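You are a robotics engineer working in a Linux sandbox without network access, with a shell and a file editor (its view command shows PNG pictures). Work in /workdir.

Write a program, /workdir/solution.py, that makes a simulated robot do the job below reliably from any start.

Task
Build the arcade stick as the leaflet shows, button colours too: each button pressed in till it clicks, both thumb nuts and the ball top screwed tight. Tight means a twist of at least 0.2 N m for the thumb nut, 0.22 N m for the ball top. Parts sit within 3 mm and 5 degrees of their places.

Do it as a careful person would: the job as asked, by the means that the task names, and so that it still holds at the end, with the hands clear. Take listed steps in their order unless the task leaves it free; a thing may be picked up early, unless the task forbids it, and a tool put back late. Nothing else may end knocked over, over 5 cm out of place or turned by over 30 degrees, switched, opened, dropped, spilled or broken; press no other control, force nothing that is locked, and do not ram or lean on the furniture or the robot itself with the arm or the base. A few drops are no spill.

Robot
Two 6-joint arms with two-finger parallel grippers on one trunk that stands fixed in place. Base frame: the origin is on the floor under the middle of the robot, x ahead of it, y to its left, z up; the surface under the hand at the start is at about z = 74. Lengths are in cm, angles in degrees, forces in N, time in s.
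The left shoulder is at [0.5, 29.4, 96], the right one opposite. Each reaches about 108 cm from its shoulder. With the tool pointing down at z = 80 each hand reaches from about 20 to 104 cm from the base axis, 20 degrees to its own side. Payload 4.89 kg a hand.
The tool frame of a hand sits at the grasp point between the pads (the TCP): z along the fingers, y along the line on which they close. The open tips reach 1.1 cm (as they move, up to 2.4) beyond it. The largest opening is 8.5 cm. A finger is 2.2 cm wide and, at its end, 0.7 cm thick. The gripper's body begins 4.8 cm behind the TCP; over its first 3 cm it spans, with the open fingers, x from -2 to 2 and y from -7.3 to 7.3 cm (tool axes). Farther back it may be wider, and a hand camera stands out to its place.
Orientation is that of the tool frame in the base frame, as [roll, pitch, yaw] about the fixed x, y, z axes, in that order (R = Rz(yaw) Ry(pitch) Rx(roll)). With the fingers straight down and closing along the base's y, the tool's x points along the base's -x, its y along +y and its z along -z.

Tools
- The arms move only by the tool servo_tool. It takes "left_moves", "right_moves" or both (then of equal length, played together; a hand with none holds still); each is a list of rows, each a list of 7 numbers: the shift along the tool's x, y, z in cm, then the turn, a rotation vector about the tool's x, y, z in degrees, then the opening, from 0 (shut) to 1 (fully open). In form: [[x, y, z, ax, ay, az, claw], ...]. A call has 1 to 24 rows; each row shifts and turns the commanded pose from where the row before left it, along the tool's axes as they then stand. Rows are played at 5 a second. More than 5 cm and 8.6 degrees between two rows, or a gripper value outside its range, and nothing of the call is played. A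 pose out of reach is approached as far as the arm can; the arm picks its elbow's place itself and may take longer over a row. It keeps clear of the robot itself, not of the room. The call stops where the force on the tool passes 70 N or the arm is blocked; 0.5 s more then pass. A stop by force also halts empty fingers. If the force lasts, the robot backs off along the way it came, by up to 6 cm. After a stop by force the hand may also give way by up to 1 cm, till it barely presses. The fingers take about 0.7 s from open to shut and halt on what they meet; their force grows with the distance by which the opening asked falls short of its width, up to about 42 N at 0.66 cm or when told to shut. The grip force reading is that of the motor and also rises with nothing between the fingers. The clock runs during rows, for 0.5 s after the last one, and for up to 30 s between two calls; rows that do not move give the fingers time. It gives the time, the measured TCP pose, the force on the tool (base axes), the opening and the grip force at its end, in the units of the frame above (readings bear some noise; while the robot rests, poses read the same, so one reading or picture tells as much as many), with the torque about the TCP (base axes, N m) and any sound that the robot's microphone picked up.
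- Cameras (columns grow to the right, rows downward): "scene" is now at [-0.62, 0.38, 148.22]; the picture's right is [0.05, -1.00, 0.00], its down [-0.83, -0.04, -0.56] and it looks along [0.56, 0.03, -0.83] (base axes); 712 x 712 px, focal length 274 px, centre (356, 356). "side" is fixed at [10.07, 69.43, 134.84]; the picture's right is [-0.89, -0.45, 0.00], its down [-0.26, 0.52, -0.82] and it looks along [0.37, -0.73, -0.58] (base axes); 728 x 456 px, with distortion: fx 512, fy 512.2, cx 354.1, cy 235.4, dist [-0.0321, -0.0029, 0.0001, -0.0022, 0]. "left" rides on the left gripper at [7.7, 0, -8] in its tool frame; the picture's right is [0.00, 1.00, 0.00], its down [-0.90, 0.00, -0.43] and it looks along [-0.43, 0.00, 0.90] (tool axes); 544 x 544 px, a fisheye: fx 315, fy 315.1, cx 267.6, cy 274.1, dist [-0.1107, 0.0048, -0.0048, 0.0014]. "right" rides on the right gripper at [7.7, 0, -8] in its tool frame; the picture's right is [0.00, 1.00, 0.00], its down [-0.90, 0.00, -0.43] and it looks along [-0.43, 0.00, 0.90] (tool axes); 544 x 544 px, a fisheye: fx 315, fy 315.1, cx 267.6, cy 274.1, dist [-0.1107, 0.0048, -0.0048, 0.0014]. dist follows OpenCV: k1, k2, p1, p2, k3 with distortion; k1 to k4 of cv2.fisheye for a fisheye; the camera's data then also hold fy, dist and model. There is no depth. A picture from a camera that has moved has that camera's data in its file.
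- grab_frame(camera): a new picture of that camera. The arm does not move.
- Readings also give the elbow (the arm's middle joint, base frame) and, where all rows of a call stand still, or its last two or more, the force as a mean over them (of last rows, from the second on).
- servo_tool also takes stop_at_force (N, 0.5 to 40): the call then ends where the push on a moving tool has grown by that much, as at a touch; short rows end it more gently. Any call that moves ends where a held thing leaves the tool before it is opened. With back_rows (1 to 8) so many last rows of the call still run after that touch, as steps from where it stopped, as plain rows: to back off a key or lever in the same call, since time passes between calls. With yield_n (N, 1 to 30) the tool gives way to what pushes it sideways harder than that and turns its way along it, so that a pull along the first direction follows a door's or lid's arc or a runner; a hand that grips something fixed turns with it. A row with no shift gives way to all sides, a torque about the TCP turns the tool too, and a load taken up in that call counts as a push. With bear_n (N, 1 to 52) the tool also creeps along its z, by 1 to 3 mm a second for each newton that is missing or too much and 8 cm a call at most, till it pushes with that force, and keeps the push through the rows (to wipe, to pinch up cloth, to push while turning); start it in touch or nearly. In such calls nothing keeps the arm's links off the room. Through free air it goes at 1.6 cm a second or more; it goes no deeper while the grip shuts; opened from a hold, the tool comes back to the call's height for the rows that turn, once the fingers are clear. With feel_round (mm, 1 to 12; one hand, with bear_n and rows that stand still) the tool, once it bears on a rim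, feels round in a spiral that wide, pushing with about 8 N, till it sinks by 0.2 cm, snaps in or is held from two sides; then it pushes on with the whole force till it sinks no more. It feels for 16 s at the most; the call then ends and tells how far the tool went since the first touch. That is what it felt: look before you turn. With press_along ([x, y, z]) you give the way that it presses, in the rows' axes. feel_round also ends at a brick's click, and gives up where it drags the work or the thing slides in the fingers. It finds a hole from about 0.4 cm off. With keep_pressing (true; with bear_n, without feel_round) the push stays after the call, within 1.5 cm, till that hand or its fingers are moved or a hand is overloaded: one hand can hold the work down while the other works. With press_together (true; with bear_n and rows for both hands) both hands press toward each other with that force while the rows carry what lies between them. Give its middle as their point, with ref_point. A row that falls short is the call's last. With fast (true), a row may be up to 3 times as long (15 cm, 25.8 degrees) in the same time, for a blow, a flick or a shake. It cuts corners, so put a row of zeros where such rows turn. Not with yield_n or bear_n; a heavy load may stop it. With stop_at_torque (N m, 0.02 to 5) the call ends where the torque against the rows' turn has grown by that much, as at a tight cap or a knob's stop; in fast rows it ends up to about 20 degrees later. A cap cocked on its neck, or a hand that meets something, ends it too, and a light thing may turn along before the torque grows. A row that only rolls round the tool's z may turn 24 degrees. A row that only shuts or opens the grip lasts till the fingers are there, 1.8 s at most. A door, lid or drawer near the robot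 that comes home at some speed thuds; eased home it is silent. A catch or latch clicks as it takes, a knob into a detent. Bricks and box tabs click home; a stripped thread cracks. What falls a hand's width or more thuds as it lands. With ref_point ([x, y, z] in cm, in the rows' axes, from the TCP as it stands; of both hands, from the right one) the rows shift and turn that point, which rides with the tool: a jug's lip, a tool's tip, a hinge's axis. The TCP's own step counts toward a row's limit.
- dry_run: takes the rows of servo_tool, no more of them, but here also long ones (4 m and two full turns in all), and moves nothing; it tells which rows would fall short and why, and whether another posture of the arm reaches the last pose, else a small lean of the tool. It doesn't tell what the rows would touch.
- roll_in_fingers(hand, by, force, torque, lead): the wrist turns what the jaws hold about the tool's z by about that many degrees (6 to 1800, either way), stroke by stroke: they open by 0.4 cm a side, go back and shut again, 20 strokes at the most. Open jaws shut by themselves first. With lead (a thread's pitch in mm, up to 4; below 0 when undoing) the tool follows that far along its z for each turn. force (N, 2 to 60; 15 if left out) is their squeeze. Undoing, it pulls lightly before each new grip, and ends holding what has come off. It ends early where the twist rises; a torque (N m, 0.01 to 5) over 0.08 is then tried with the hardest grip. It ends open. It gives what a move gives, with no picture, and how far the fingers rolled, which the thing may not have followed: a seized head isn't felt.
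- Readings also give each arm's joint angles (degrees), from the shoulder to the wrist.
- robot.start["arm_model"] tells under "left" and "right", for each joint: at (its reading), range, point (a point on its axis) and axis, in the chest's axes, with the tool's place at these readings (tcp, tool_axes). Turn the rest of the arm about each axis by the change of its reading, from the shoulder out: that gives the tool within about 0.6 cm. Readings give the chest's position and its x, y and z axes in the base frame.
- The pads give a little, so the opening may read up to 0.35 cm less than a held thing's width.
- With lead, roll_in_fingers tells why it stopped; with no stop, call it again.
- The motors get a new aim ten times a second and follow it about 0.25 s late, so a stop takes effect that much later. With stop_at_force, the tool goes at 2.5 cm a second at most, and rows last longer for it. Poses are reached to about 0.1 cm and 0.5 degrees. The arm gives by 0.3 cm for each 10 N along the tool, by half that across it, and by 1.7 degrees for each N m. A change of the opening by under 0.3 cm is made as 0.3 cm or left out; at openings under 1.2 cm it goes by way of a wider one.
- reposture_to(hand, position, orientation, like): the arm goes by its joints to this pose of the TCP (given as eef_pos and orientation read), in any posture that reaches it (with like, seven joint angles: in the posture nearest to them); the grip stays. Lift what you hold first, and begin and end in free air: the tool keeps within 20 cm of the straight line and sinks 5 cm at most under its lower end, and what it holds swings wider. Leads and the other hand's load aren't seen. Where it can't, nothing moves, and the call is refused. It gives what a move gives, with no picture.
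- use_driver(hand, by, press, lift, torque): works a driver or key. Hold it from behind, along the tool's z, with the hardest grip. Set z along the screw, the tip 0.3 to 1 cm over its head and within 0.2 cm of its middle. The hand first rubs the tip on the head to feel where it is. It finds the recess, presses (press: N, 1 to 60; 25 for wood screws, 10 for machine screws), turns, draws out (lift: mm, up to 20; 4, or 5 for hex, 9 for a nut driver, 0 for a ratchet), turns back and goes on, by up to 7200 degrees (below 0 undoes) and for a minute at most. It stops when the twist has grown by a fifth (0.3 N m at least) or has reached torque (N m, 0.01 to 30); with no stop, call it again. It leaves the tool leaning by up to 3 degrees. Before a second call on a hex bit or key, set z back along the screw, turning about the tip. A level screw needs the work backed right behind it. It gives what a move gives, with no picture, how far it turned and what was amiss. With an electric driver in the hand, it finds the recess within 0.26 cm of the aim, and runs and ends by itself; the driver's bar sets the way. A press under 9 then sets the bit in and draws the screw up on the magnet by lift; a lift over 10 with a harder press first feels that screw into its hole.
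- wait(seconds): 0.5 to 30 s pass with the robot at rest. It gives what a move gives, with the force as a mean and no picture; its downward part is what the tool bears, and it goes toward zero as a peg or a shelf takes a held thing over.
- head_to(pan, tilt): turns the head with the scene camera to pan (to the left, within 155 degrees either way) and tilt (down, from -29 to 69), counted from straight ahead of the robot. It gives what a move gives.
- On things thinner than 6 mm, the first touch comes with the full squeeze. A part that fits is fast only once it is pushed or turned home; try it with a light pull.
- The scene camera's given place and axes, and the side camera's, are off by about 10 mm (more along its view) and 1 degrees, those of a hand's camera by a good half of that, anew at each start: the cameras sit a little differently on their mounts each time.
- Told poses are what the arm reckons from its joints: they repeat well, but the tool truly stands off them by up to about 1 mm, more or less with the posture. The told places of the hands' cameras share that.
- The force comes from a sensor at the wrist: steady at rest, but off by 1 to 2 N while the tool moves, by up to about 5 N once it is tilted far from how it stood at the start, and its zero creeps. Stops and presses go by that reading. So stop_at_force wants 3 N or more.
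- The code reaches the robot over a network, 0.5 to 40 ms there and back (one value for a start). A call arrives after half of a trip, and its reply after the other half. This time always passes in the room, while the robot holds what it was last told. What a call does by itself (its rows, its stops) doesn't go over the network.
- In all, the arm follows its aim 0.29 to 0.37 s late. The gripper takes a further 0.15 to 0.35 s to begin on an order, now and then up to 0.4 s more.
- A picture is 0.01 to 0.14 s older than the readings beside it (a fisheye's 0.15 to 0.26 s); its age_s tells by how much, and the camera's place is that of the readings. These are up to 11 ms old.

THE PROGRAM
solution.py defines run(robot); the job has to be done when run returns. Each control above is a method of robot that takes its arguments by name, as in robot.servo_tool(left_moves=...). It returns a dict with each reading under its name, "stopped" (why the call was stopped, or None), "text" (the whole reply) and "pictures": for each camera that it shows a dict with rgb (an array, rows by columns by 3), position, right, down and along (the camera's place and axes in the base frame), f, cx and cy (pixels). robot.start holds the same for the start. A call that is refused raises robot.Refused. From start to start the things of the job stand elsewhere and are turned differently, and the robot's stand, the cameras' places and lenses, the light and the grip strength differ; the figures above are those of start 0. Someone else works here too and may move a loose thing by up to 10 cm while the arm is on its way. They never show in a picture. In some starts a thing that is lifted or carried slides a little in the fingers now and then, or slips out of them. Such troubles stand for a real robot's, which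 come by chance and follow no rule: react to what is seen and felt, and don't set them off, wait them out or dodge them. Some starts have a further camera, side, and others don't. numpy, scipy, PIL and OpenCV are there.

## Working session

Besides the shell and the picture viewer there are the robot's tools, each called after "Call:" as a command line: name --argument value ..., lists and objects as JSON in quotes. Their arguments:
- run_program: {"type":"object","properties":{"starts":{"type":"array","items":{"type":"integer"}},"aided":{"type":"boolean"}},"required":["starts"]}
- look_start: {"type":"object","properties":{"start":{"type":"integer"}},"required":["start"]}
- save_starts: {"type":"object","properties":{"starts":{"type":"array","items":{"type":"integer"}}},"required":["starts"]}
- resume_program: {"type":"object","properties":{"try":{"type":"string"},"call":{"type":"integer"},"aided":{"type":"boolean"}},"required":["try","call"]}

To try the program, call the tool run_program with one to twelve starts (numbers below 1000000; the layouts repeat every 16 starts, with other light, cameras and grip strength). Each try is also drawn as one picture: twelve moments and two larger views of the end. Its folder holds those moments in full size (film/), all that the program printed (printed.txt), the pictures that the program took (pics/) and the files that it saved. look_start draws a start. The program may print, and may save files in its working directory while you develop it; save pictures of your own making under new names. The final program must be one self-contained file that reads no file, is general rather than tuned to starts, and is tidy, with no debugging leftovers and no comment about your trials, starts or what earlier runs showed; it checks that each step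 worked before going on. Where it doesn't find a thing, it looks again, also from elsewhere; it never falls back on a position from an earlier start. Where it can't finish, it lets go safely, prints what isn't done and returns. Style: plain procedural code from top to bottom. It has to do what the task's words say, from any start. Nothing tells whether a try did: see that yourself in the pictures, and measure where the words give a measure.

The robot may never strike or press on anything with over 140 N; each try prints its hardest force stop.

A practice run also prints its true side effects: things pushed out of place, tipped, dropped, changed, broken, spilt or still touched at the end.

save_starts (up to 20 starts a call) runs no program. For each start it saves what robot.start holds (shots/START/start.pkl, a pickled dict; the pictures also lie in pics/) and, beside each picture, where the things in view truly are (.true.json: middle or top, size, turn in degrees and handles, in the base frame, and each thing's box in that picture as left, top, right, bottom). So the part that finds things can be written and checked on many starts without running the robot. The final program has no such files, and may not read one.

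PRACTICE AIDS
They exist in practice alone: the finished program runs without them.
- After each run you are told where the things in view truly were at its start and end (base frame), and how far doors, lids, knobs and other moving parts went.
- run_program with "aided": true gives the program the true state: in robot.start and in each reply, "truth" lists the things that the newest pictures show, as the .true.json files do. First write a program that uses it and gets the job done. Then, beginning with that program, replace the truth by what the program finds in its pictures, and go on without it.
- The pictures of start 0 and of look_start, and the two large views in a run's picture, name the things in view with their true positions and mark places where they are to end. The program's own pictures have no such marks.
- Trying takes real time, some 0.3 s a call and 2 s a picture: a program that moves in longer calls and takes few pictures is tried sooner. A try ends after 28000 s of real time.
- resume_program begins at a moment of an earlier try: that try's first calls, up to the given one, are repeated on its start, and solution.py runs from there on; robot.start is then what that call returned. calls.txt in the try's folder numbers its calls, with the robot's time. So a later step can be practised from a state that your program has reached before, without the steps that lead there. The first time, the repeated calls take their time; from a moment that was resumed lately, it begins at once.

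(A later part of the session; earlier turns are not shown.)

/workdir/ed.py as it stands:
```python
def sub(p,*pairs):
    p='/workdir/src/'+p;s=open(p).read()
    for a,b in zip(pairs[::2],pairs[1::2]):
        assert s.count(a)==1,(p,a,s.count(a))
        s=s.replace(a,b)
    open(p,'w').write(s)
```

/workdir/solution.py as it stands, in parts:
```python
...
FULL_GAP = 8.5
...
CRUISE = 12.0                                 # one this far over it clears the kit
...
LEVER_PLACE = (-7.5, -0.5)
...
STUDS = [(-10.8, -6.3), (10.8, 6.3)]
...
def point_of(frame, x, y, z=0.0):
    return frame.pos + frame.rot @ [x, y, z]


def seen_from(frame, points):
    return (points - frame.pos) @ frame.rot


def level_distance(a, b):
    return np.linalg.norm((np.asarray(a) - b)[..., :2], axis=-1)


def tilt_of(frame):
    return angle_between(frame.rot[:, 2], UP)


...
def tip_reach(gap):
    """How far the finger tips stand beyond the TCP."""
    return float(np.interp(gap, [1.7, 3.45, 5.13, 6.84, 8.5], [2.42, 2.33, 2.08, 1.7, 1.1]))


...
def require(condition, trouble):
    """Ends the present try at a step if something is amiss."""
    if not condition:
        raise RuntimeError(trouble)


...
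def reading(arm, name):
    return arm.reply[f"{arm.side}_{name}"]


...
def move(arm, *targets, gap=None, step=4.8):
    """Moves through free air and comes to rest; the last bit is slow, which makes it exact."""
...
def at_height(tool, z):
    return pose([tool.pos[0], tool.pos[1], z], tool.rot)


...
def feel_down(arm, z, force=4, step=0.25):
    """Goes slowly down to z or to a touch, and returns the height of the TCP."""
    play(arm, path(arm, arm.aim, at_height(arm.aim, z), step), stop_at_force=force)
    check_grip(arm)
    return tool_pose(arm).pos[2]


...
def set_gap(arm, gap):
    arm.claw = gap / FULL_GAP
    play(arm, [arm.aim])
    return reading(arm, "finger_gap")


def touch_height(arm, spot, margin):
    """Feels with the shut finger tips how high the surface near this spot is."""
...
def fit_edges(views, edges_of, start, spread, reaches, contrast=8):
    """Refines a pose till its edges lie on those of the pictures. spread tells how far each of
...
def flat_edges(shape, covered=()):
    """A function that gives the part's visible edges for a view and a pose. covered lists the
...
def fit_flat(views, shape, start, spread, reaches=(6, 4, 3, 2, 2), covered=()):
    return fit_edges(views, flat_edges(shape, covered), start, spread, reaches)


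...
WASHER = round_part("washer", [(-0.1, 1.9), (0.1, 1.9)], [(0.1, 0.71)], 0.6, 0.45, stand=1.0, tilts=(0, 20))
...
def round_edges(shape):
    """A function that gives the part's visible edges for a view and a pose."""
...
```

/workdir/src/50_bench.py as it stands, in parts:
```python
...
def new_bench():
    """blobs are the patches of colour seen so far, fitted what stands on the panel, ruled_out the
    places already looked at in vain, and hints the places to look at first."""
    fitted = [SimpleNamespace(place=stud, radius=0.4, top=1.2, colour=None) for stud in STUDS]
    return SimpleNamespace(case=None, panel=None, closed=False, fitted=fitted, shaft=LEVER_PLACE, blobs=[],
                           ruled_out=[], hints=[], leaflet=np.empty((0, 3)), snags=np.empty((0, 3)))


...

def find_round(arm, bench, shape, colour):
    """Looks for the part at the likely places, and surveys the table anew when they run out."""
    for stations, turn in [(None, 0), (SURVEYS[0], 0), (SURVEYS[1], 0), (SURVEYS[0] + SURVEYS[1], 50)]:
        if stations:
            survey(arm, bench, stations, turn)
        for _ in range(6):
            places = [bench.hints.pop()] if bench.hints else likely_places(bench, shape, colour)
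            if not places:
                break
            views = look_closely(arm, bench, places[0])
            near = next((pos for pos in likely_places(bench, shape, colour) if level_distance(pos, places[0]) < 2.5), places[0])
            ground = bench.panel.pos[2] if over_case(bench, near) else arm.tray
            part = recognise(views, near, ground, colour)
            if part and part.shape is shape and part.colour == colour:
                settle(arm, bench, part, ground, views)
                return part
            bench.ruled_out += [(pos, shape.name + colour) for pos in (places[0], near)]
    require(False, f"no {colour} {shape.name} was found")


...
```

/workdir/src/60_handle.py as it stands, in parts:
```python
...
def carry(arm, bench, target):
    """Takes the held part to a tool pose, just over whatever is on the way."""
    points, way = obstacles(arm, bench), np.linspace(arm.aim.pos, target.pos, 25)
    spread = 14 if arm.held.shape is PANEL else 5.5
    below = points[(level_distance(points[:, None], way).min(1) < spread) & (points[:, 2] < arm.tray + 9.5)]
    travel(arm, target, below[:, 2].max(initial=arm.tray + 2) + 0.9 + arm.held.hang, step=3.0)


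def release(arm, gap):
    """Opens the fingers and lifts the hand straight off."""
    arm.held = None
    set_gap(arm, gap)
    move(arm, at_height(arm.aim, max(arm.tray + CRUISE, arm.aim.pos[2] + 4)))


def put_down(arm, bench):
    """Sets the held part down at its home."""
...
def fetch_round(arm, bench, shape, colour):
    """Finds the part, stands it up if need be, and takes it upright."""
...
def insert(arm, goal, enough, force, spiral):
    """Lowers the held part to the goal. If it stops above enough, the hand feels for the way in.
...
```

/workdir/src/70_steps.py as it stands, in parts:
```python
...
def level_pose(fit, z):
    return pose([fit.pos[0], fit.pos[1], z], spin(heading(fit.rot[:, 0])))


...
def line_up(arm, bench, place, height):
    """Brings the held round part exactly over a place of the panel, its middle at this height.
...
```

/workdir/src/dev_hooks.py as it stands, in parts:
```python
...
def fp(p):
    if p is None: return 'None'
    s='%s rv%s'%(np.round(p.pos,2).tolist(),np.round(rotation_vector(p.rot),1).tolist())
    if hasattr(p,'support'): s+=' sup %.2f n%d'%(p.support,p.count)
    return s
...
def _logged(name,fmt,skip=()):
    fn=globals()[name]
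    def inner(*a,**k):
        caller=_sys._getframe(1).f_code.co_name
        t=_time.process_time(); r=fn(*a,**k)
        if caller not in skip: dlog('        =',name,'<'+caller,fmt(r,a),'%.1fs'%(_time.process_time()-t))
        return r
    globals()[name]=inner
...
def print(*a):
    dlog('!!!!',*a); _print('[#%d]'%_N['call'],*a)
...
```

```bash
cd /workdir && cat src/70_steps.py src/90_run.py; cat src/dev_hooks.py; cat mk.sh lg.sh
```

```text
# ---------------------------------------------------------------- the steps of the leaflet

def level_pose(fit, z):
    return pose([fit.pos[0], fit.pos[1], z], spin(heading(fit.rot[:, 0])))


def get_bearings(arm, bench):
    """Finds the panel and the case, and calibrates the hand's camera on the panel."""
    places = [(52, 26), (52, 4), (52, -8), (68, 16), (38, 16)]
    bench.panel = calibrate(arm, find_in_view(arm, PANEL, places, HIGH, 0))
    arm.tray = bench.panel.pos[2] - PANEL_ON_RAILS
    case = find_in_view(arm, CASE, places[1:] + places[:1], HIGH, 0)
    case = find_in_view(arm, CASE, [case.pos], CRUISE + 7, heading(case.rot[:, 1]))
    bench.case = level_pose(case, arm.tray + CASE_HEIGHT)


def see_case(arm, bench, view):
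    fit = fit_flat([view], CASE, bench.case, [0.3, 0.3, 0.08, 0.2, 0.2, 1], covered=[(f.place, 4) for f in bench.fitted[2:]])
    if fit.support < 0.45:
        fit = find_flat(view, CASE, bench.case.pos, 11, heading(bench.case.rot[:, 0]) + np.arange(-30, 31, 3))
    require(fit, "the case is not where it was")
    bench.case = level_pose(fit, fit.pos[2])


def see_held_flat(arm, view):
    """Measures how the flat part sits in the fingers."""
    shape, expected = arm.held.shape, compose(view.tool, arm.held)
    if shape is PANEL:
        fit = find_flat(view, PANEL, expected.pos, 1.5, heading(expected.rot[:, 0]) + np.arange(-10, 11, 2))
    else:
        fit = fit_flat([view], shape, expected, [0.2, 0.2, 0.1, 1.5, 1.5, 1], (10, 6, 4, 3, 2, 2))
    require(fit and fit.support > 0.5 and tilt_of(fit) < 12, f"the {shape.name} has shifted in the fingers")
    grip = compose(inverse(view.tool), fit)
    arm.held.pos, arm.held.rot = grip.pos, grip.rot


def mount_in_case(arm, bench, shape):
    """Step 2: the lever unit into its frame, or the board onto its pins."""
    if shape is LEVER:
        place, seat, start, width, tips = LEVER_PLACE, -1.05, (-9, -16), 5.3, -0.85
        grips = [(0, turn) for turn in (0, 90, 180, 270)]
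    else:
        place, seat, start, width, tips = BOARD_PLACE, -3.33, (2, -16), 3.6, 0.0
        grips = [(shift, turn) for shift in (0, -0.8, 0.8, -1.6, 1.6) for turn in (0, 180)]
    places = bench.hints + [point_of(bench.case, x, y) for x, y in [start] + LEFT_PLACES]
    bench.hints = []
    part = find_in_view(arm, shape, places, CRUISE + 1, facing(bench), lambda pos: over_case(bench, pos))
    views = look_closely(arm, bench, part.pos)
    part = fit_flat(views, shape, part, [0.4, 0.4, 0.3, 3, 3, 3])
    require(part.support > shape.least - 0.1, f"the {shape.name} has been moved")
    bench.blobs = [b for b in bench.blobs if np.any(np.abs(seen_from(part, b.pos)[:2]) > shape.size + 0.7)]
    if tilt_of(part) < 3:
        part = level_pose(part, part.pos[2])
    options = [grip_option(compose(part, pose([shift, 0, tips + tip_reach(width)], tool_rotation(turn))), abs(shift) / 8)
               for shift, turn in grips]
    tool, gap = choose_grip(arm, bench, options, width)
    grasp(arm, bench, shape, part, tool, gap, width, tips + tip_reach(width) + shape.height)
    turn = wrap(facing(bench) - heading(-tool.rot[:, 0]) + heading(part.rot[:, 0]) - heading(bench.case.rot[:, 0]))

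    def seated(lift):
        return compose(bench.case, pose([*place, seat + lift], spin(90 * round(turn / 90) if shape is LEVER else 0)))

    carry(arm, bench, held_over(arm, seated(2.2)))
    for lift in (2.2, 1.4):
        view = look(arm)
        see_case(arm, bench, view)
        see_held_flat(arm, view)
        move(arm, held_over(arm, seated(lift - 0.2)))
    insert(arm, seated(-0.3).pos[2], seated(0.25).pos[2], 8, 2.5)
    press(arm, 10)
    release(arm, width + 1.0)
    move(arm, at_height(arm.aim, arm.tray + CRUISE + 0.5), gap=FULL_GAP)
    view = look(arm)
    see_case(arm, bench, view)
    fit = fit_flat([view], shape, seated(0), [0.3, 0.3, 0.2, 2, 2, 2])
    require(fit.support > 0.6 and np.linalg.norm(fit.pos - seated(0).pos) < 0.3, f"the {shape.name} is not seated")
    if shape is LEVER:
        bench.shaft = seen_from(bench.case, fit.pos)[:2]
        bench.fitted.append(SimpleNamespace(place=LEVER_PLACE, radius=0.7, top=3.7, colour=None))


def mount_panel(arm, bench):
    """Step 3. The fingers go into two of its holes and pinch what lies between them."""
    grips = [pose([2, 0.7, 1.15], tool_rotation(turn)) for turn in (100.4, -79.6)]

    def seated(lift):
        return pose(bench.case.pos + (PANEL_THICKNESS + lift) * UP, bench.case.rot)

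    def turn_needed(grip):
        tools = [compose(frame, grip) for frame in (bench.panel, bench.case)]
        return max(abs(yaw_and_lean(arm, tool)[0] - natural_yaw(arm, tool.pos)) for tool in tools)

    grip = min(grips, key=turn_needed)
    travel(arm, compose(seated(6), grip), arm.tray + CRUISE, gap=FULL_GAP)
    see_case(arm, bench, look(arm))
    places = [compose(bench.panel, grip).pos] + [point_of(bench.case, x, y) for x, y in LEFT_PLACES]
    bench.panel = find_in_view(arm, PANEL, places, CRUISE, heading(-compose(bench.panel, grip).rot[:, 0]))
    grasp(arm, bench, PANEL, bench.panel, compose(bench.panel, grip), 7.0, 4.85, 2.2)
    move(arm, at_height(arm.aim, arm.aim.pos[2] + 3), step=1.5)
    rails = bench.panel
    see_held_flat(arm, look(arm))
    arm.held.home = held_over(arm, rails)
    carry(arm, bench, held_over(arm, seated(5)))
    for lift in (2.4, 1.9):
        see_held_flat(arm, look(arm))
        move(arm, held_over(arm, seated(lift)), step=1.5)
    insert(arm, seated(-0.3).pos[2], seated(0.25).pos[2], 8, 2)
    press(arm, 8)
    see_held_flat(arm, look(arm))
    panel = compose(tool_pose(arm), arm.held)
    require(abs(panel.pos[2] - seated(0).pos[2]) < 0.25 and tilt_of(panel) < 1.2, "the top panel is not down on the case")
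    release(arm, 6.8)
    bench.panel, bench.closed, bench.hints = level_pose(panel, panel.pos[2]), True, []


def take_over(arm, bench):
    """The second arm calibrates its camera on the closed case and surveys the loose parts."""
    travel(arm, pose(bench.panel.pos + 14 * UP, tool_rotation(facing(bench))), arm.tray + HIGH, gap=FULL_GAP)
    panel = calibrate(arm, bench.panel)
    require(tilt_of(panel) < 1.2, "the top panel is not level")
    arm.tray = panel.pos[2] - PANEL_THICKNESS - CASE_HEIGHT
    set_panel(bench, panel)
    survey(arm, bench, SURVEYS[0])


def set_panel(bench, fit):
    bench.panel = level_pose(fit, fit.pos[2])
    bench.case = level_pose(fit, fit.pos[2] - PANEL_THICKNESS)


def see_panel(arm, bench, views):
    covered = [(thing.place, thing.radius + 0.1) for thing in bench.fitted]
    start = level_pose(bench.panel, arm.tray + CASE_HEIGHT + PANEL_THICKNESS)
    fit = fit_flat(views, PANEL, start, [0.3, 0.3, 0.08, 0.2, 0.2, 1], covered=covered)
    if fit.support < 0.5:
        fit = find_flat(views[0], PANEL, start.pos, 11, heading(start.rot[:, 0]) + np.arange(-30, 31, 3), covered)
    require(fit, "the case is not where it was")
    set_panel(bench, fit)


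def see_on_panel(arm, bench, shape, place, height):
    """Looks at an upright part that should have its middle this high over a place of the panel."""
    views = look_closely(arm, bench, point_of(bench.panel, *place))
    see_panel(arm, bench, views)
    fit = fit_edges(views, round_edges(shape), pose(point_of(bench.panel, *place, height), np.eye(3)),
                    [0.2, 0.2, 0.02 if shape is SHAFT else 0.2, 0, 0, 0], (5, 4, 3, 2, 2), 6)
    fit.pos = seen_from(bench.panel, fit.pos)
    return fit


def line_up(arm, bench, place, height):
    """Brings the held round part exactly over a place of the panel, its middle at this height.
    One picture shows both, so the errors of the arm and of the camera cancel."""
    held, rot = arm.held, tool_rotation(facing(bench))
    carry(arm, bench, pose(point_of(bench.panel, *place, height + 0.8) - rot @ held.pos, rot))
    view = look(arm)
    see_panel(arm, bench, [view])
    expected = pose(compose(view.tool, held).pos, np.eye(3))
    fit = fit_edges([view], round_edges(held.shape), expected, [0.2, 0.2, 0.08, 4, 4, 0], (9, 6, 4, 3, 2, 2), 5)
    if fit.support > 0.42:
        require(tilt_of(fit) < 6 and np.linalg.norm(fit.pos - expected.pos) < 0.45,
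                f"the {held.shape.name} sits askew in the fingers")
        held.pos = seen_from(view.tool, fit.pos)
    move(arm, pose(point_of(bench.panel, *place, height) - arm.aim.rot @ held.pos, arm.aim.rot))


def screw_on(arm, bench, shape, colour, place, caught, home, torque):
    """Sets a threaded part on its stud and turns it tight. caught and home are the heights of its
    middle over the panel when it sits on the stud's tip and when it is screwed down."""
    fetch_round(arm, bench, shape, colour)
    line_up(arm, bench, place, caught + 0.9)
    level = bench.panel.pos[2]
    insert(arm, level + caught - 0.4, level + caught + 0.2, 6, 2)
    press(arm, 6)
    arm.held = None
    for _ in range(5):
        arm.reply = arm.robot.roll_in_fingers(hand=arm.side, by=1800, force=15, torque=torque, lead=1.0)
        arm.aim = tool_pose(arm)
        arm.claw = reading(arm, "finger_gap") / FULL_GAP
        if "stopped:" in arm.reply["text"]:
            break
    tight = "torque asked for" in arm.reply["text"]
    bench.hints = [arm.aim.pos]
    release(arm, 2 * shape.radius + 1.2)
    require(tight, f"the {shape.name} did not get tight")
    move(arm, pose(arm.aim.pos, tool_rotation(facing(bench))))
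    top = point_of(bench.panel, *place, home + shape.profile[-1, 0])
    off = touch_height(arm, top, 1.0) - top[2]
    move(arm, at_height(arm.aim, arm.aim.pos[2] + 3))
    require(abs(off) < 0.25, f"the {shape.name} is not screwed home")
    bench.hints = []
    bench.fitted.append(SimpleNamespace(place=place, radius=shape.radius, top=top[2] - level, colour=colour))


def mount_button(arm, bench, colour, place):
    """Steps 5 to 7: starts the button in its hole, lets it drop and presses it till it clicks."""
    shape, home = (BIG_BUTTON, -0.62) if HOLE_RADIUS[colour] > 1.3 else (SMALL_BUTTON, -0.5)
    fetch_round(arm, bench, shape, colour)
    line_up(arm, bench, place, shape.half + 0.9)
    level = bench.panel.pos[2]
    insert(arm, level + shape.half - 0.55, level + shape.half - 0.4, 8, 3)
    arm.held = None
    set_gap(arm, 2 * shape.radius + 0.8)
    top = point_of(bench.panel, *place, home + shape.profile[-1, 0])
    bench.hints = [top]
    move(arm, at_height(arm.aim, top[2] + tip_reach(0) + 2.2))
    off = touch_height(arm, top, 1.6) - top[2]
    require(-0.3 < off < 1.5, "the button is not in its hole")
    for force in (14, 28, 40):
        off = press(arm, force) - tip_reach(0) - top[2]
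        if "snap" in arm.reply["text"] or "click" in arm.reply["text"]:
            break
    move(arm, at_height(arm.aim, arm.aim.pos[2] + 3))
    require(abs(off) < 0.2, "the button did not click in")
    bench.hints = []
    bench.fitted.append(SimpleNamespace(place=place, radius=shape.radius, top=top[2] - level, colour=colour))


def mount_sleeve(arm, bench):
    """Step 8."""
    shaft = see_on_panel(arm, bench, SHAFT, bench.shaft, 1.85)
    if shaft.support > SHAFT.least:
        bench.shaft = shaft.pos[:2]
    fetch_round(arm, bench, SLEEVE, "black")
    line_up(arm, bench, bench.shaft, 5.7)
    level = bench.panel.pos[2]
    insert(arm, level + 1.1, level + 3.0, 6, 2)
    release(arm, 2.6)
    sleeve = see_on_panel(arm, bench, SLEEVE, bench.shaft, 1.1)
    require(sleeve.support > 0.35 and abs(sleeve.pos[2] - 1.1) < 0.3, "the sleeve is not down on the shaft")


def mount_washer(arm, bench):
    """Step 9."""
    sleeve = see_on_panel(arm, bench, SLEEVE, bench.shaft, 1.1)
    place = sleeve.pos[:2] if sleeve.support > 0.35 else bench.shaft
    fetch_round(arm, bench, WASHER, "black")
    line_up(arm, bench, place, 4.3)
    level = bench.panel.pos[2]
    insert(arm, level + 0.65, level + 1.8, 4, 1.5)
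    release(arm, 4.9)
    washer = see_on_panel(arm, bench, WASHER, place, 0.1)
    require(washer.support > 0.45 and washer.pos[2] < 0.35, "the washer is not down on the panel")
    bench.fitted.append(SimpleNamespace(place=LEVER_PLACE, radius=WASHER.radius, top=0.2, colour="black"))


def park(arm, bench):
    place = point_of(bench.case, -46 if arm.side == "left" else 30, -8, HIGH - CASE_HEIGHT)
    travel(arm, pose(place, tool_rotation(facing(bench))), place[2], gap=FULL_GAP)


def recover(arm, bench):
    """Puts back what the hand holds, or else opens it a little and lifts it."""
    try:
        if arm.held:
            put_down(arm, bench)
        elif arm.aim.pos[2] < arm.tray + CRUISE - 0.5:
            release(arm, min(FULL_GAP, max(arm.claw * FULL_GAP, reading(arm, "finger_gap") + 0.7)))
    except (RuntimeError, arm.robot.Refused) as trouble:
        print(f"While clearing the hand: {trouble}")


def run(robot):
    left, right, bench = new_arm(robot, "left"), new_arm(robot, "right"), new_bench()
    steps = [("find the case and the top panel", left, get_bearings, ()),
             ("lever unit", left, mount_in_case, (LEVER,)),
             ("encoder board", left, mount_in_case, (BOARD,)),
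             ("top panel", left, mount_panel, ()),
             ("clear the way", left, park, ()),
             ("find the small parts", right, take_over, ())]
    steps += [("thumb nut", right, screw_on, (NUT, "yellow", stud, 1.3, 0.7, 0.28)) for stud in STUDS]
    steps += [(f"{colour} button", right, mount_button, (colour, place)) for colour, place in BUTTONS]
    steps += [("shaft sleeve", right, mount_sleeve, ()),
              ("dust washer", right, mount_washer, ()),
              ("ball top", right, lambda arm, _: screw_on(arm, bench, BALL, "red", bench.shaft, 5.0, 4.3, 0.3), ()),
              ("clear the way", right, park, ())]
    for number, (name, arm, step, details) in enumerate(steps):
        for _ in range(5):
            try:
                step(arm, bench, *details)
                break
            except (RuntimeError, robot.Refused) as trouble:
                print(f"{name}: {trouble}")
                recover(arm, bench)
        else:
            print("Not done:", ", ".join(later[0] for later in steps[number:]))
            return
    print("The arcade stick is built.")


# ================================================================ development hooks
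import json as _json, sys as _sys, time as _time, pickle as _pickle
cv2.setNumThreads(1)
_STD=('eef_pos','orientation','contact_force','torque','finger_gap','finger_force','joint angles','elbow','chest','head pan','joints allow','mean force')
_LOG=[]; _N={'call':0,'pic':0,'t':0,'truth':{}, 't0':_time.time()}
def dlog(*a):
    if not _LOG: _LOG.append(open('log.txt','a'))
    _print(*a,file=_LOG[0],flush=True)
def fp(p):
    if p is None: return 'None'
    s='%s rv%s'%(np.round(p.pos,2).tolist(),np.round(rotation_vector(p.rot),1).tolist())
    if hasattr(p,'support'): s+=' sup %.2f n%d'%(p.support,p.count)
    return s
def _stack():
    f=_sys._getframe(2);n=[]
    while f and f.f_code.co_name!='run':
        if f.f_code.co_name not in('play','<listcomp>','<genexpr>','wrapped','inner'): n.append(f.f_code.co_name)
        f=f.f_back
    return '<'.join(n[:3])
class _Proxy:
    def __init__(s,robot): s._r=robot; s.start=robot.start; s.Refused=robot.Refused; _truth(robot.start)
    def __getattr__(s,name):
        fn=getattr(s._r,name)
        def wrapped(**k):
            _N['call']+=1
            try: r=fn(**k)
            except Exception as e:
                dlog('#%d'%_N['call'],name,'RAISED',repr(e)[:300]); raise
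            _N['last']=r
            if name=='dry_run': dlog('#%d'%_N['call'],'dry',r['text'][:200].replace('\n',' | ')); return r
            if name!='grab_frame':
                h=k.get('hand') or ('left' if 'left_moves' in k else 'right')
                extra=[l for l in r['text'].split('\n') if l.strip() and not l.startswith('t:') and not any(x in l.split(':')[0] for x in _STD)]
                ex=' | '.join(extra).replace('the force on the tool changed by as much as was asked; the commanded pose now lies on the row\'s line, as far along as the tool got','TOUCH')
                o={a:b for a,b in k.items() if not a.endswith('_moves') and a!='hand'}
                _N['t']=r['t']
                dlog('#%d %.0f/%.0f %s %s'%(_N['call'],r['t'],_time.time()-_N['t0'],h[0].upper(),_stack()),o or '',r[h+'_eef_pos'],r[h+'_orientation'],'F',r[h+'_contact_force'],'Tz',r[h+'_torque'][2],'g',r[h+'_finger_gap'],r[h+'_finger_force'],ex)
            _truth(r)
            return r
        return wrapped
def _truth(r):
    new=[]
    for t in r.get('truth') or []:
        key=(t['name'],tuple(t['centre']),t['yaw'],t['tilt'])
        if key not in _N['truth']: _N['truth'][key]=1; new.append('%s %s y%.0f t%.0f'%(t['name'].replace(' arcade button',''),t['centre'],t['yaw'],t['tilt']))
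    if new: dlog('      TRUTH','; '.join(new))
_look=look
def look(arm):
    v=_look(arm); _N['pic']+=1; v.id=_N['pic']
    d=dict(vars(v)); d['rgb']=None; d['mount']=arm.mount; d['side']=arm.side; d['tray']=arm.tray; d['truth']=_N['last'].get('truth'); d['where']=_stack()
    d={k:(vars(x) if isinstance(x,SimpleNamespace) else x) for k,x in d.items()}
    _pickle.dump(d,open('views.pk','ab'))
    dlog('#%d'%_N['call'],'    pic',v.id,d['where'])
    return v
def _logged(name,fmt,skip=()):
    fn=globals()[name]
    def inner(*a,**k):
        caller=_sys._getframe(1).f_code.co_name
        t=_time.process_time(); r=fn(*a,**k)
        if caller not in skip: dlog('        =',name,'<'+caller,fmt(r,a),'%.1fs'%(_time.process_time()-t))
        return r
    globals()[name]=inner
_logged('recognise',lambda r,a:'want %s near %s: '%(a[3],np.round(a[1][:2],1))+('None' if r is None else '%s %s %s tilt %.0f'%(r.colour,r.shape.name,fp(r),tilt_of(r))))
_logged('find_flat',lambda r,a:a[1].name+' '+fp(r))
_logged('fit_flat',lambda r,a:a[1].name+' '+fp(r)+' d%s'%np.round(r.pos-a[2].pos,2).tolist(),('<listcomp>','find_flat'))
_logged('fit_edges',lambda r,a:fp(r)+' d%s'%np.round(r.pos-a[2].pos,2).tolist(),('<listcomp>','fit_flat','fit_round'))
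_logged('calibrate',lambda r,a:fp(r)+' mount %s'%np.round(a[0].mount,2).tolist())
_logged('choose_grip',lambda r,a:fp(r[0])+' gap %.1f room %.2f cost %.1f'%(r[1],room(obstacles(a[0],a[1]),*r),r[0].cost))
_logged('find_leaflet',lambda r,a:seen_from(a[1].case,r[[0,-1]]).round(1).tolist())
_logged('find_hole',lambda r,a:r)
_logged('work_spot',lambda r,a:r)
_logged('touch_height',lambda r,a:'%.2f off %.2f'%(r,r-a[1][2]))
_logged('insert',lambda r,a:'%.2f goal %.2f enough %.2f'%(r,a[1],a[2]))
_print=print
def print(*a):
    dlog('!!!!',*a); _print('[#%d]'%_N['call'],*a)
_run=run
def run(robot):
    try: _run(_Proxy(robot))
    except Exception as e:
        import traceback; dlog(traceback.format_exc()); print('CRASH',repr(e)[:200])
    print('cpu %.0f s, real %.0f s'%(_time.process_time(),_time.time()-_N['t0']))
#!/bin/sh
# usage: mk.sh [extra.py]  -> lib.py (no hooks) and solution.py (with hooks)
cat src/[1-8]*.py > lib.py
if [ -n "$1" ]; then cat lib.py $1 src/dev_hooks.py > solution.py; else cat src/[1-9]*.py src/dev_hooks.py > solution.py; fi
python3 -m py_compile solution.py
#!/bin/sh
# lg.sh RUN START FROM TO [width]: log between two call numbers, compacted
awk -v a=$3 -v b=$4 '/^#/{n=substr($1,2)+0} n>=a&&n<=b' runs/$1_start$2/log.txt | grep -v "${NO:-TRUTH}" | sed -e 's/  */ /g' -e 's/, /,/g' -e "s/{'stop_at_force': \([0-9]*\)}/s\1/" -e 's/stopped in row \([0-9]*\) ([a-z]* hand): TOUCH/TOUCH\1/' -e 's/ Tz -\?0\.0[0-1]\? / /' -e 's/ 0\.[0-9]s$//' -e 's/\[-\?1\(80\.0\|79\.[5-9]\),-\?0\.[0-5],\(-\?[0-9]*\)\.[0-9]\]/y\2/' -e 's/F \[-\?[01]\.[0-9],-\?[01]\.[0-9],-\?[01]\.[0-9]\] //' -e 's/^\(#[0-9]*\) \([0-9]*\)\/[0-9]* /\1 \2 /' | cut -c1-${5:-260}
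```

```bash
cd /workdir && cat > tmp/e1.py <<'EOF'
from ed import sub
sub('70_steps.py',
 'LEVER_PLACE, -1.05, (-9, -16), 5.3, -0.85', 'LEVER_PLACE, -0.88, (-9, -16), 5.3, -1.4',
 '''        fit = fit_flat([view], shape, expected, [0.2, 0.2, 0.1, 1.5, 1.5, 1], (10, 6, 4, 3, 2, 2))
''', '''        fit = fit_held(view, flat_edges(shape), expected, [1.5, 1.5, 1], 8)
''',
 '''def see_held_flat(arm, view):''', '''def fit_held(view, edges_of, expected, turns, contrast):
    """The pose of a held part. One view tells heights badly, so the part counts as having slid
    down in the fingers only where that fits better."""
    fits = [fit_edges([view], edges_of, at_height(expected, expected.pos[2] - slide), [0.05, 0.05, 0.2, *turns],
                      (6, 4, 3, 2, 2), contrast) for slide in (0.3, 0.6, 0.9, 1.2)]
    fits = [fit for fit in fits if expected.pos[2] - fit.pos[2] > 0.2]
    return max([fit_edges([view], edges_of, expected, [0.2, 0.2, 0.08, *turns], (9, 6, 4, 3, 2, 2), contrast)] + fits,
               key=lambda fit: fit.support)


def see_held_flat(arm, view):''',
 '''    fit = fit_edges([view], round_edges(held.shape), expected, [0.2, 0.2, 0.08, 4, 4, 0], (9, 6, 4, 3, 2, 2), 5)
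    if fit.support > 0.42:
        require(tilt_of(fit) < 6 and np.linalg.norm(fit.pos - expected.pos) < 0.45,
                f"the {held.shape.name} sits askew in the fingers")
''', '''    fit = fit_held(view, round_edges(held.shape), expected, [4, 4, 0], 5)
    if fit.support > 0.42:
        require(tilt_of(fit) < 6 and level_distance(fit.pos, expected.pos) < 0.45,
                f"the {held.shape.name} sits askew in the fingers")
''',
 '''    fetch_round(arm, bench, shape, colour)
    line_up(arm, bench, place, shape.half + 0.9)
    level = bench.panel.pos[2]
    insert(arm, level + shape.half - 0.55, level + shape.half - 0.4, 8, 3)
    arm.held = None
    set_gap(arm, 2 * shape.radius + 0.8)
    top = point_of(bench.panel, *place, home + shape.profile[-1, 0])
    bench.hints = [top]
    move(arm, at_height(arm.aim, top[2] + tip_reach(0) + 2.2))
    off = touch_height(arm, top, 1.6) - top[2]
    require(-0.3 < off < 1.5, "the button is not in its hole")
''', '''    if not bench.started:
        fetch_round(arm, bench, shape, colour)
        line_up(arm, bench, place, shape.half + 0.9)
        insert(arm, bench.panel.pos[2] + shape.half - 0.55, bench.panel.pos[2] + shape.half - 0.4, 8, 3)
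        arm.held, bench.started = None, True
        set_gap(arm, 2 * shape.radius + 0.8)
    top = point_of(bench.panel, *place, home + shape.profile[-1, 0])
    bench.hints = [top]
    move(arm, at_height(arm.aim, max(arm.aim.pos[2], top[2] + tip_reach(0) + 2.2)))
    off = touch_height(arm, top, 1.6) - top[2]
    bench.started = -0.3 < off < 1.5
    require(bench.started, "the button is not in its hole")
''',
 '''    move(arm, at_height(arm.aim, arm.aim.pos[2] + 3))
    require(abs(off) < 0.2, "the button did not click in")
    bench.hints = []
    bench.fitted.append(SimpleNamespace(place=place, radius=shape.radius, top=top[2] - level, colour=colour))
''', '''    bench.started = off < 0.2
    require(abs(off) < 0.2, "the button did not click in")
    move(arm, at_height(arm.aim, arm.aim.pos[2] + 3))
    note_fitted(bench, place, shape.radius, home + shape.profile[-1, 0])
''',
 '''    bench.hints = []
    bench.fitted.append(SimpleNamespace(place=place, radius=shape.radius, top=top[2] - level, colour=colour))
''', '''    note_fitted(bench, place, shape.radius, home + shape.profile[-1, 0])
''',
 '''        bench.fitted.append(SimpleNamespace(place=LEVER_PLACE, radius=0.7, top=3.7, colour=None))''',
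 '''        note_fitted(bench, LEVER_PLACE, 0.7, 3.7)''',
 '''    bench.fitted.append(SimpleNamespace(place=LEVER_PLACE, radius=WASHER.radius, top=0.2, colour="black"))''',
 '''    note_fitted(bench, LEVER_PLACE, WASHER.radius, 0.2)''',
 '''def get_bearings(arm, bench):''', '''def note_fitted(bench, place, radius, top):
    bench.fitted.append(SimpleNamespace(place=place, radius=radius, top=top))


def get_bearings(arm, bench):''')
sub('50_bench.py', '''    places already looked at in vain, and hints the places to look at first."""
    fitted = [SimpleNamespace(place=stud, radius=0.4, top=1.2, colour=None) for stud in STUDS]
    return SimpleNamespace(case=None, panel=None, closed=False, fitted=fitted, shaft=LEVER_PLACE, blobs=[],
                           ruled_out=[], hints=[], leaflet=np.empty((0, 3)), snags=np.empty((0, 3)))
''', '''    places already looked at in vain, and hints the places to look at first. started tells that the
    present step's part has been left at its place."""
    fitted = [SimpleNamespace(place=stud, radius=0.4, top=1.2) for stud in STUDS]
    return SimpleNamespace(case=None, panel=None, closed=False, fitted=fitted, shaft=LEVER_PLACE, blobs=[],
                           ruled_out=[], hints=[], started=False, leaflet=np.empty((0, 3)), snags=np.empty((0, 3)))
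''',
'''            if part and part.shape is shape and part.colour == colour:
''', '''            if part and part.shape is shape and part.colour == colour and not is_fitted(bench, part):
''',
'''def find_round(arm''', '''def is_fitted(bench, part):
    local = seen_from(bench.panel, part.pos)
    return any(level_distance(local, thing.place) < 0.6 and abs(thing.radius - part.shape.radius) < 0.01
               for thing in bench.fitted)


def find_round(arm''')
sub('60_handle.py', '+ 0.9 + arm.held.hang', '+ 1.5 + arm.held.hang')
sub('90_run.py', '''    """Puts back what the hand holds, or else opens it a little and lifts it."""
    try:
        if arm.held:
            put_down(arm, bench)
        elif arm.aim.pos[2] < arm.tray + CRUISE - 0.5:
            release(arm, min(FULL_GAP, max(arm.claw * FULL_GAP, reading(arm, "finger_gap") + 0.7)))
    except (RuntimeError, arm.robot.Refused) as trouble:
        print(f"While clearing the hand: {trouble}")
''', '''    """Puts back what the hand holds, as a last resort right below, and lifts the open hand."""
    for attempt in range(4):
        try:
            if arm.held and attempt < 2:
                put_down(arm, bench)
                return
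            if arm.held:
                feel_down(arm, arm.tray + 1.5, 4, 0.4)
            bench.hints = bench.hints or [arm.aim.pos]
            if arm.held or arm.aim.pos[2] < arm.tray + CRUISE - 0.5:
                release(arm, min(FULL_GAP, max(arm.claw * FULL_GAP, reading(arm, "finger_gap") + 0.7)))
            return
        except (RuntimeError, arm.robot.Refused) as trouble:
            print(f"While clearing the hand: {trouble}")
''', '''    for number, (name, arm, step, details) in enumerate(steps):
''', '''    for number, (name, arm, step, details) in enumerate(steps):
        bench.hints, bench.started = [], False
''')
sub('70_steps.py', '''    bench.panel, bench.closed, bench.hints = level_pose(panel, panel.pos[2]), True, []''',
 '''    bench.panel, bench.closed = level_pose(panel, panel.pos[2]), True''')
sub('dev_hooks.py', '''('<listcomp>','fit_flat','fit_round'))''', '''('<listcomp>','fit_flat','fit_round','fit_held'))
_logged('fit_held',lambda r,a:fp(r)+' d%s'%np.round(r.pos-a[2].pos,2).tolist())''')
EOF
PYTHONPATH=. python3 tmp/e1.py && ./mk.sh && python3 undef.py solution.py; cat tmp/smoke.py | head -60; OMP_NUM_THREADS=1 timeout 500 python3 tmp/smoke.py 2>&1 | tail -20
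```

```text
unused local line in edge_offsets
unused local image in edge_offsets
unused local f in misses
unused local covered in find_flat
unused local spread in find_flat
unused local outward in edges_of
unused local least_tilt in fit_round
unused local reach in fit_round
unused local near in recognise
unused local ground in recognise
unused local place in post
unused local radius in post
unused local pos in forget_blobs
unused local radius in forget_blobs
unused local tint in likely_places
unused local blob in likely_places
unused local width in choose_grip
unused local floor in fetch_round
unused local arm in see_case
unused local grip in turn_needed
unused local a in lambda
unused local a in lambda
unused globals ['_json']
# mock robot: kinematics only, a fixed picture; catches plumbing errors
import pickle,runpy,os,numpy as np
from scipy.spatial.transform import Rotation as R
st=pickle.load(open('/workdir/shots/0/start.pkl','rb'))
class Robot:
    class Refused(Exception): pass
    def __init__(s): s.start=st; s.r=dict(st)
    def servo_tool(s,**k):
        s.r=dict(s.r,stopped=None,text='')
        for h in('left','right'):
            p=np.array(s.r[h+'_eef_pos']);m=R.from_euler('xyz',s.r[h+'_orientation'],degrees=True)
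            for row in k.get(h+'_moves',[]):
                assert np.linalg.norm(row[:3])<=5 and np.linalg.norm(row[3:6])<=8.6
                p=p+m.apply(row[:3]);m=m*R.from_rotvec(row[3:6],degrees=True)
            s.r[h+'_eef_pos']=p.round(2).tolist();s.r[h+'_orientation']=m.as_euler('xyz',degrees=True).round(1).tolist()
        return s.r
    def grab_frame(s,camera): return s.r
os.chdir('/workdir/tmp/smoke')
for f in os.listdir('.'): os.remove(f)
runpy.run_path('/workdir/solution.py')['run'](Robot())
[#18] find the case and the top panel: the views of the panel disagree
[#36] find the case and the top panel: the views of the panel disagree
[#54] find the case and the top panel: the views of the panel disagree
[#72] find the case and the top panel: the views of the panel disagree
[#90] find the case and the top panel: the views of the panel disagree
[#90] Not done: find the case and the top panel, lever unit, encoder board, top panel, clear the way, find the small parts, thumb nut, thumb nut, white button, black button, white button, blue button, red button, yellow button, green button, blue button, red button, yellow button, green button, shaft sleeve, dust washer, ball top, clear the way
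[#90] cpu 5 s, real 4 s
```

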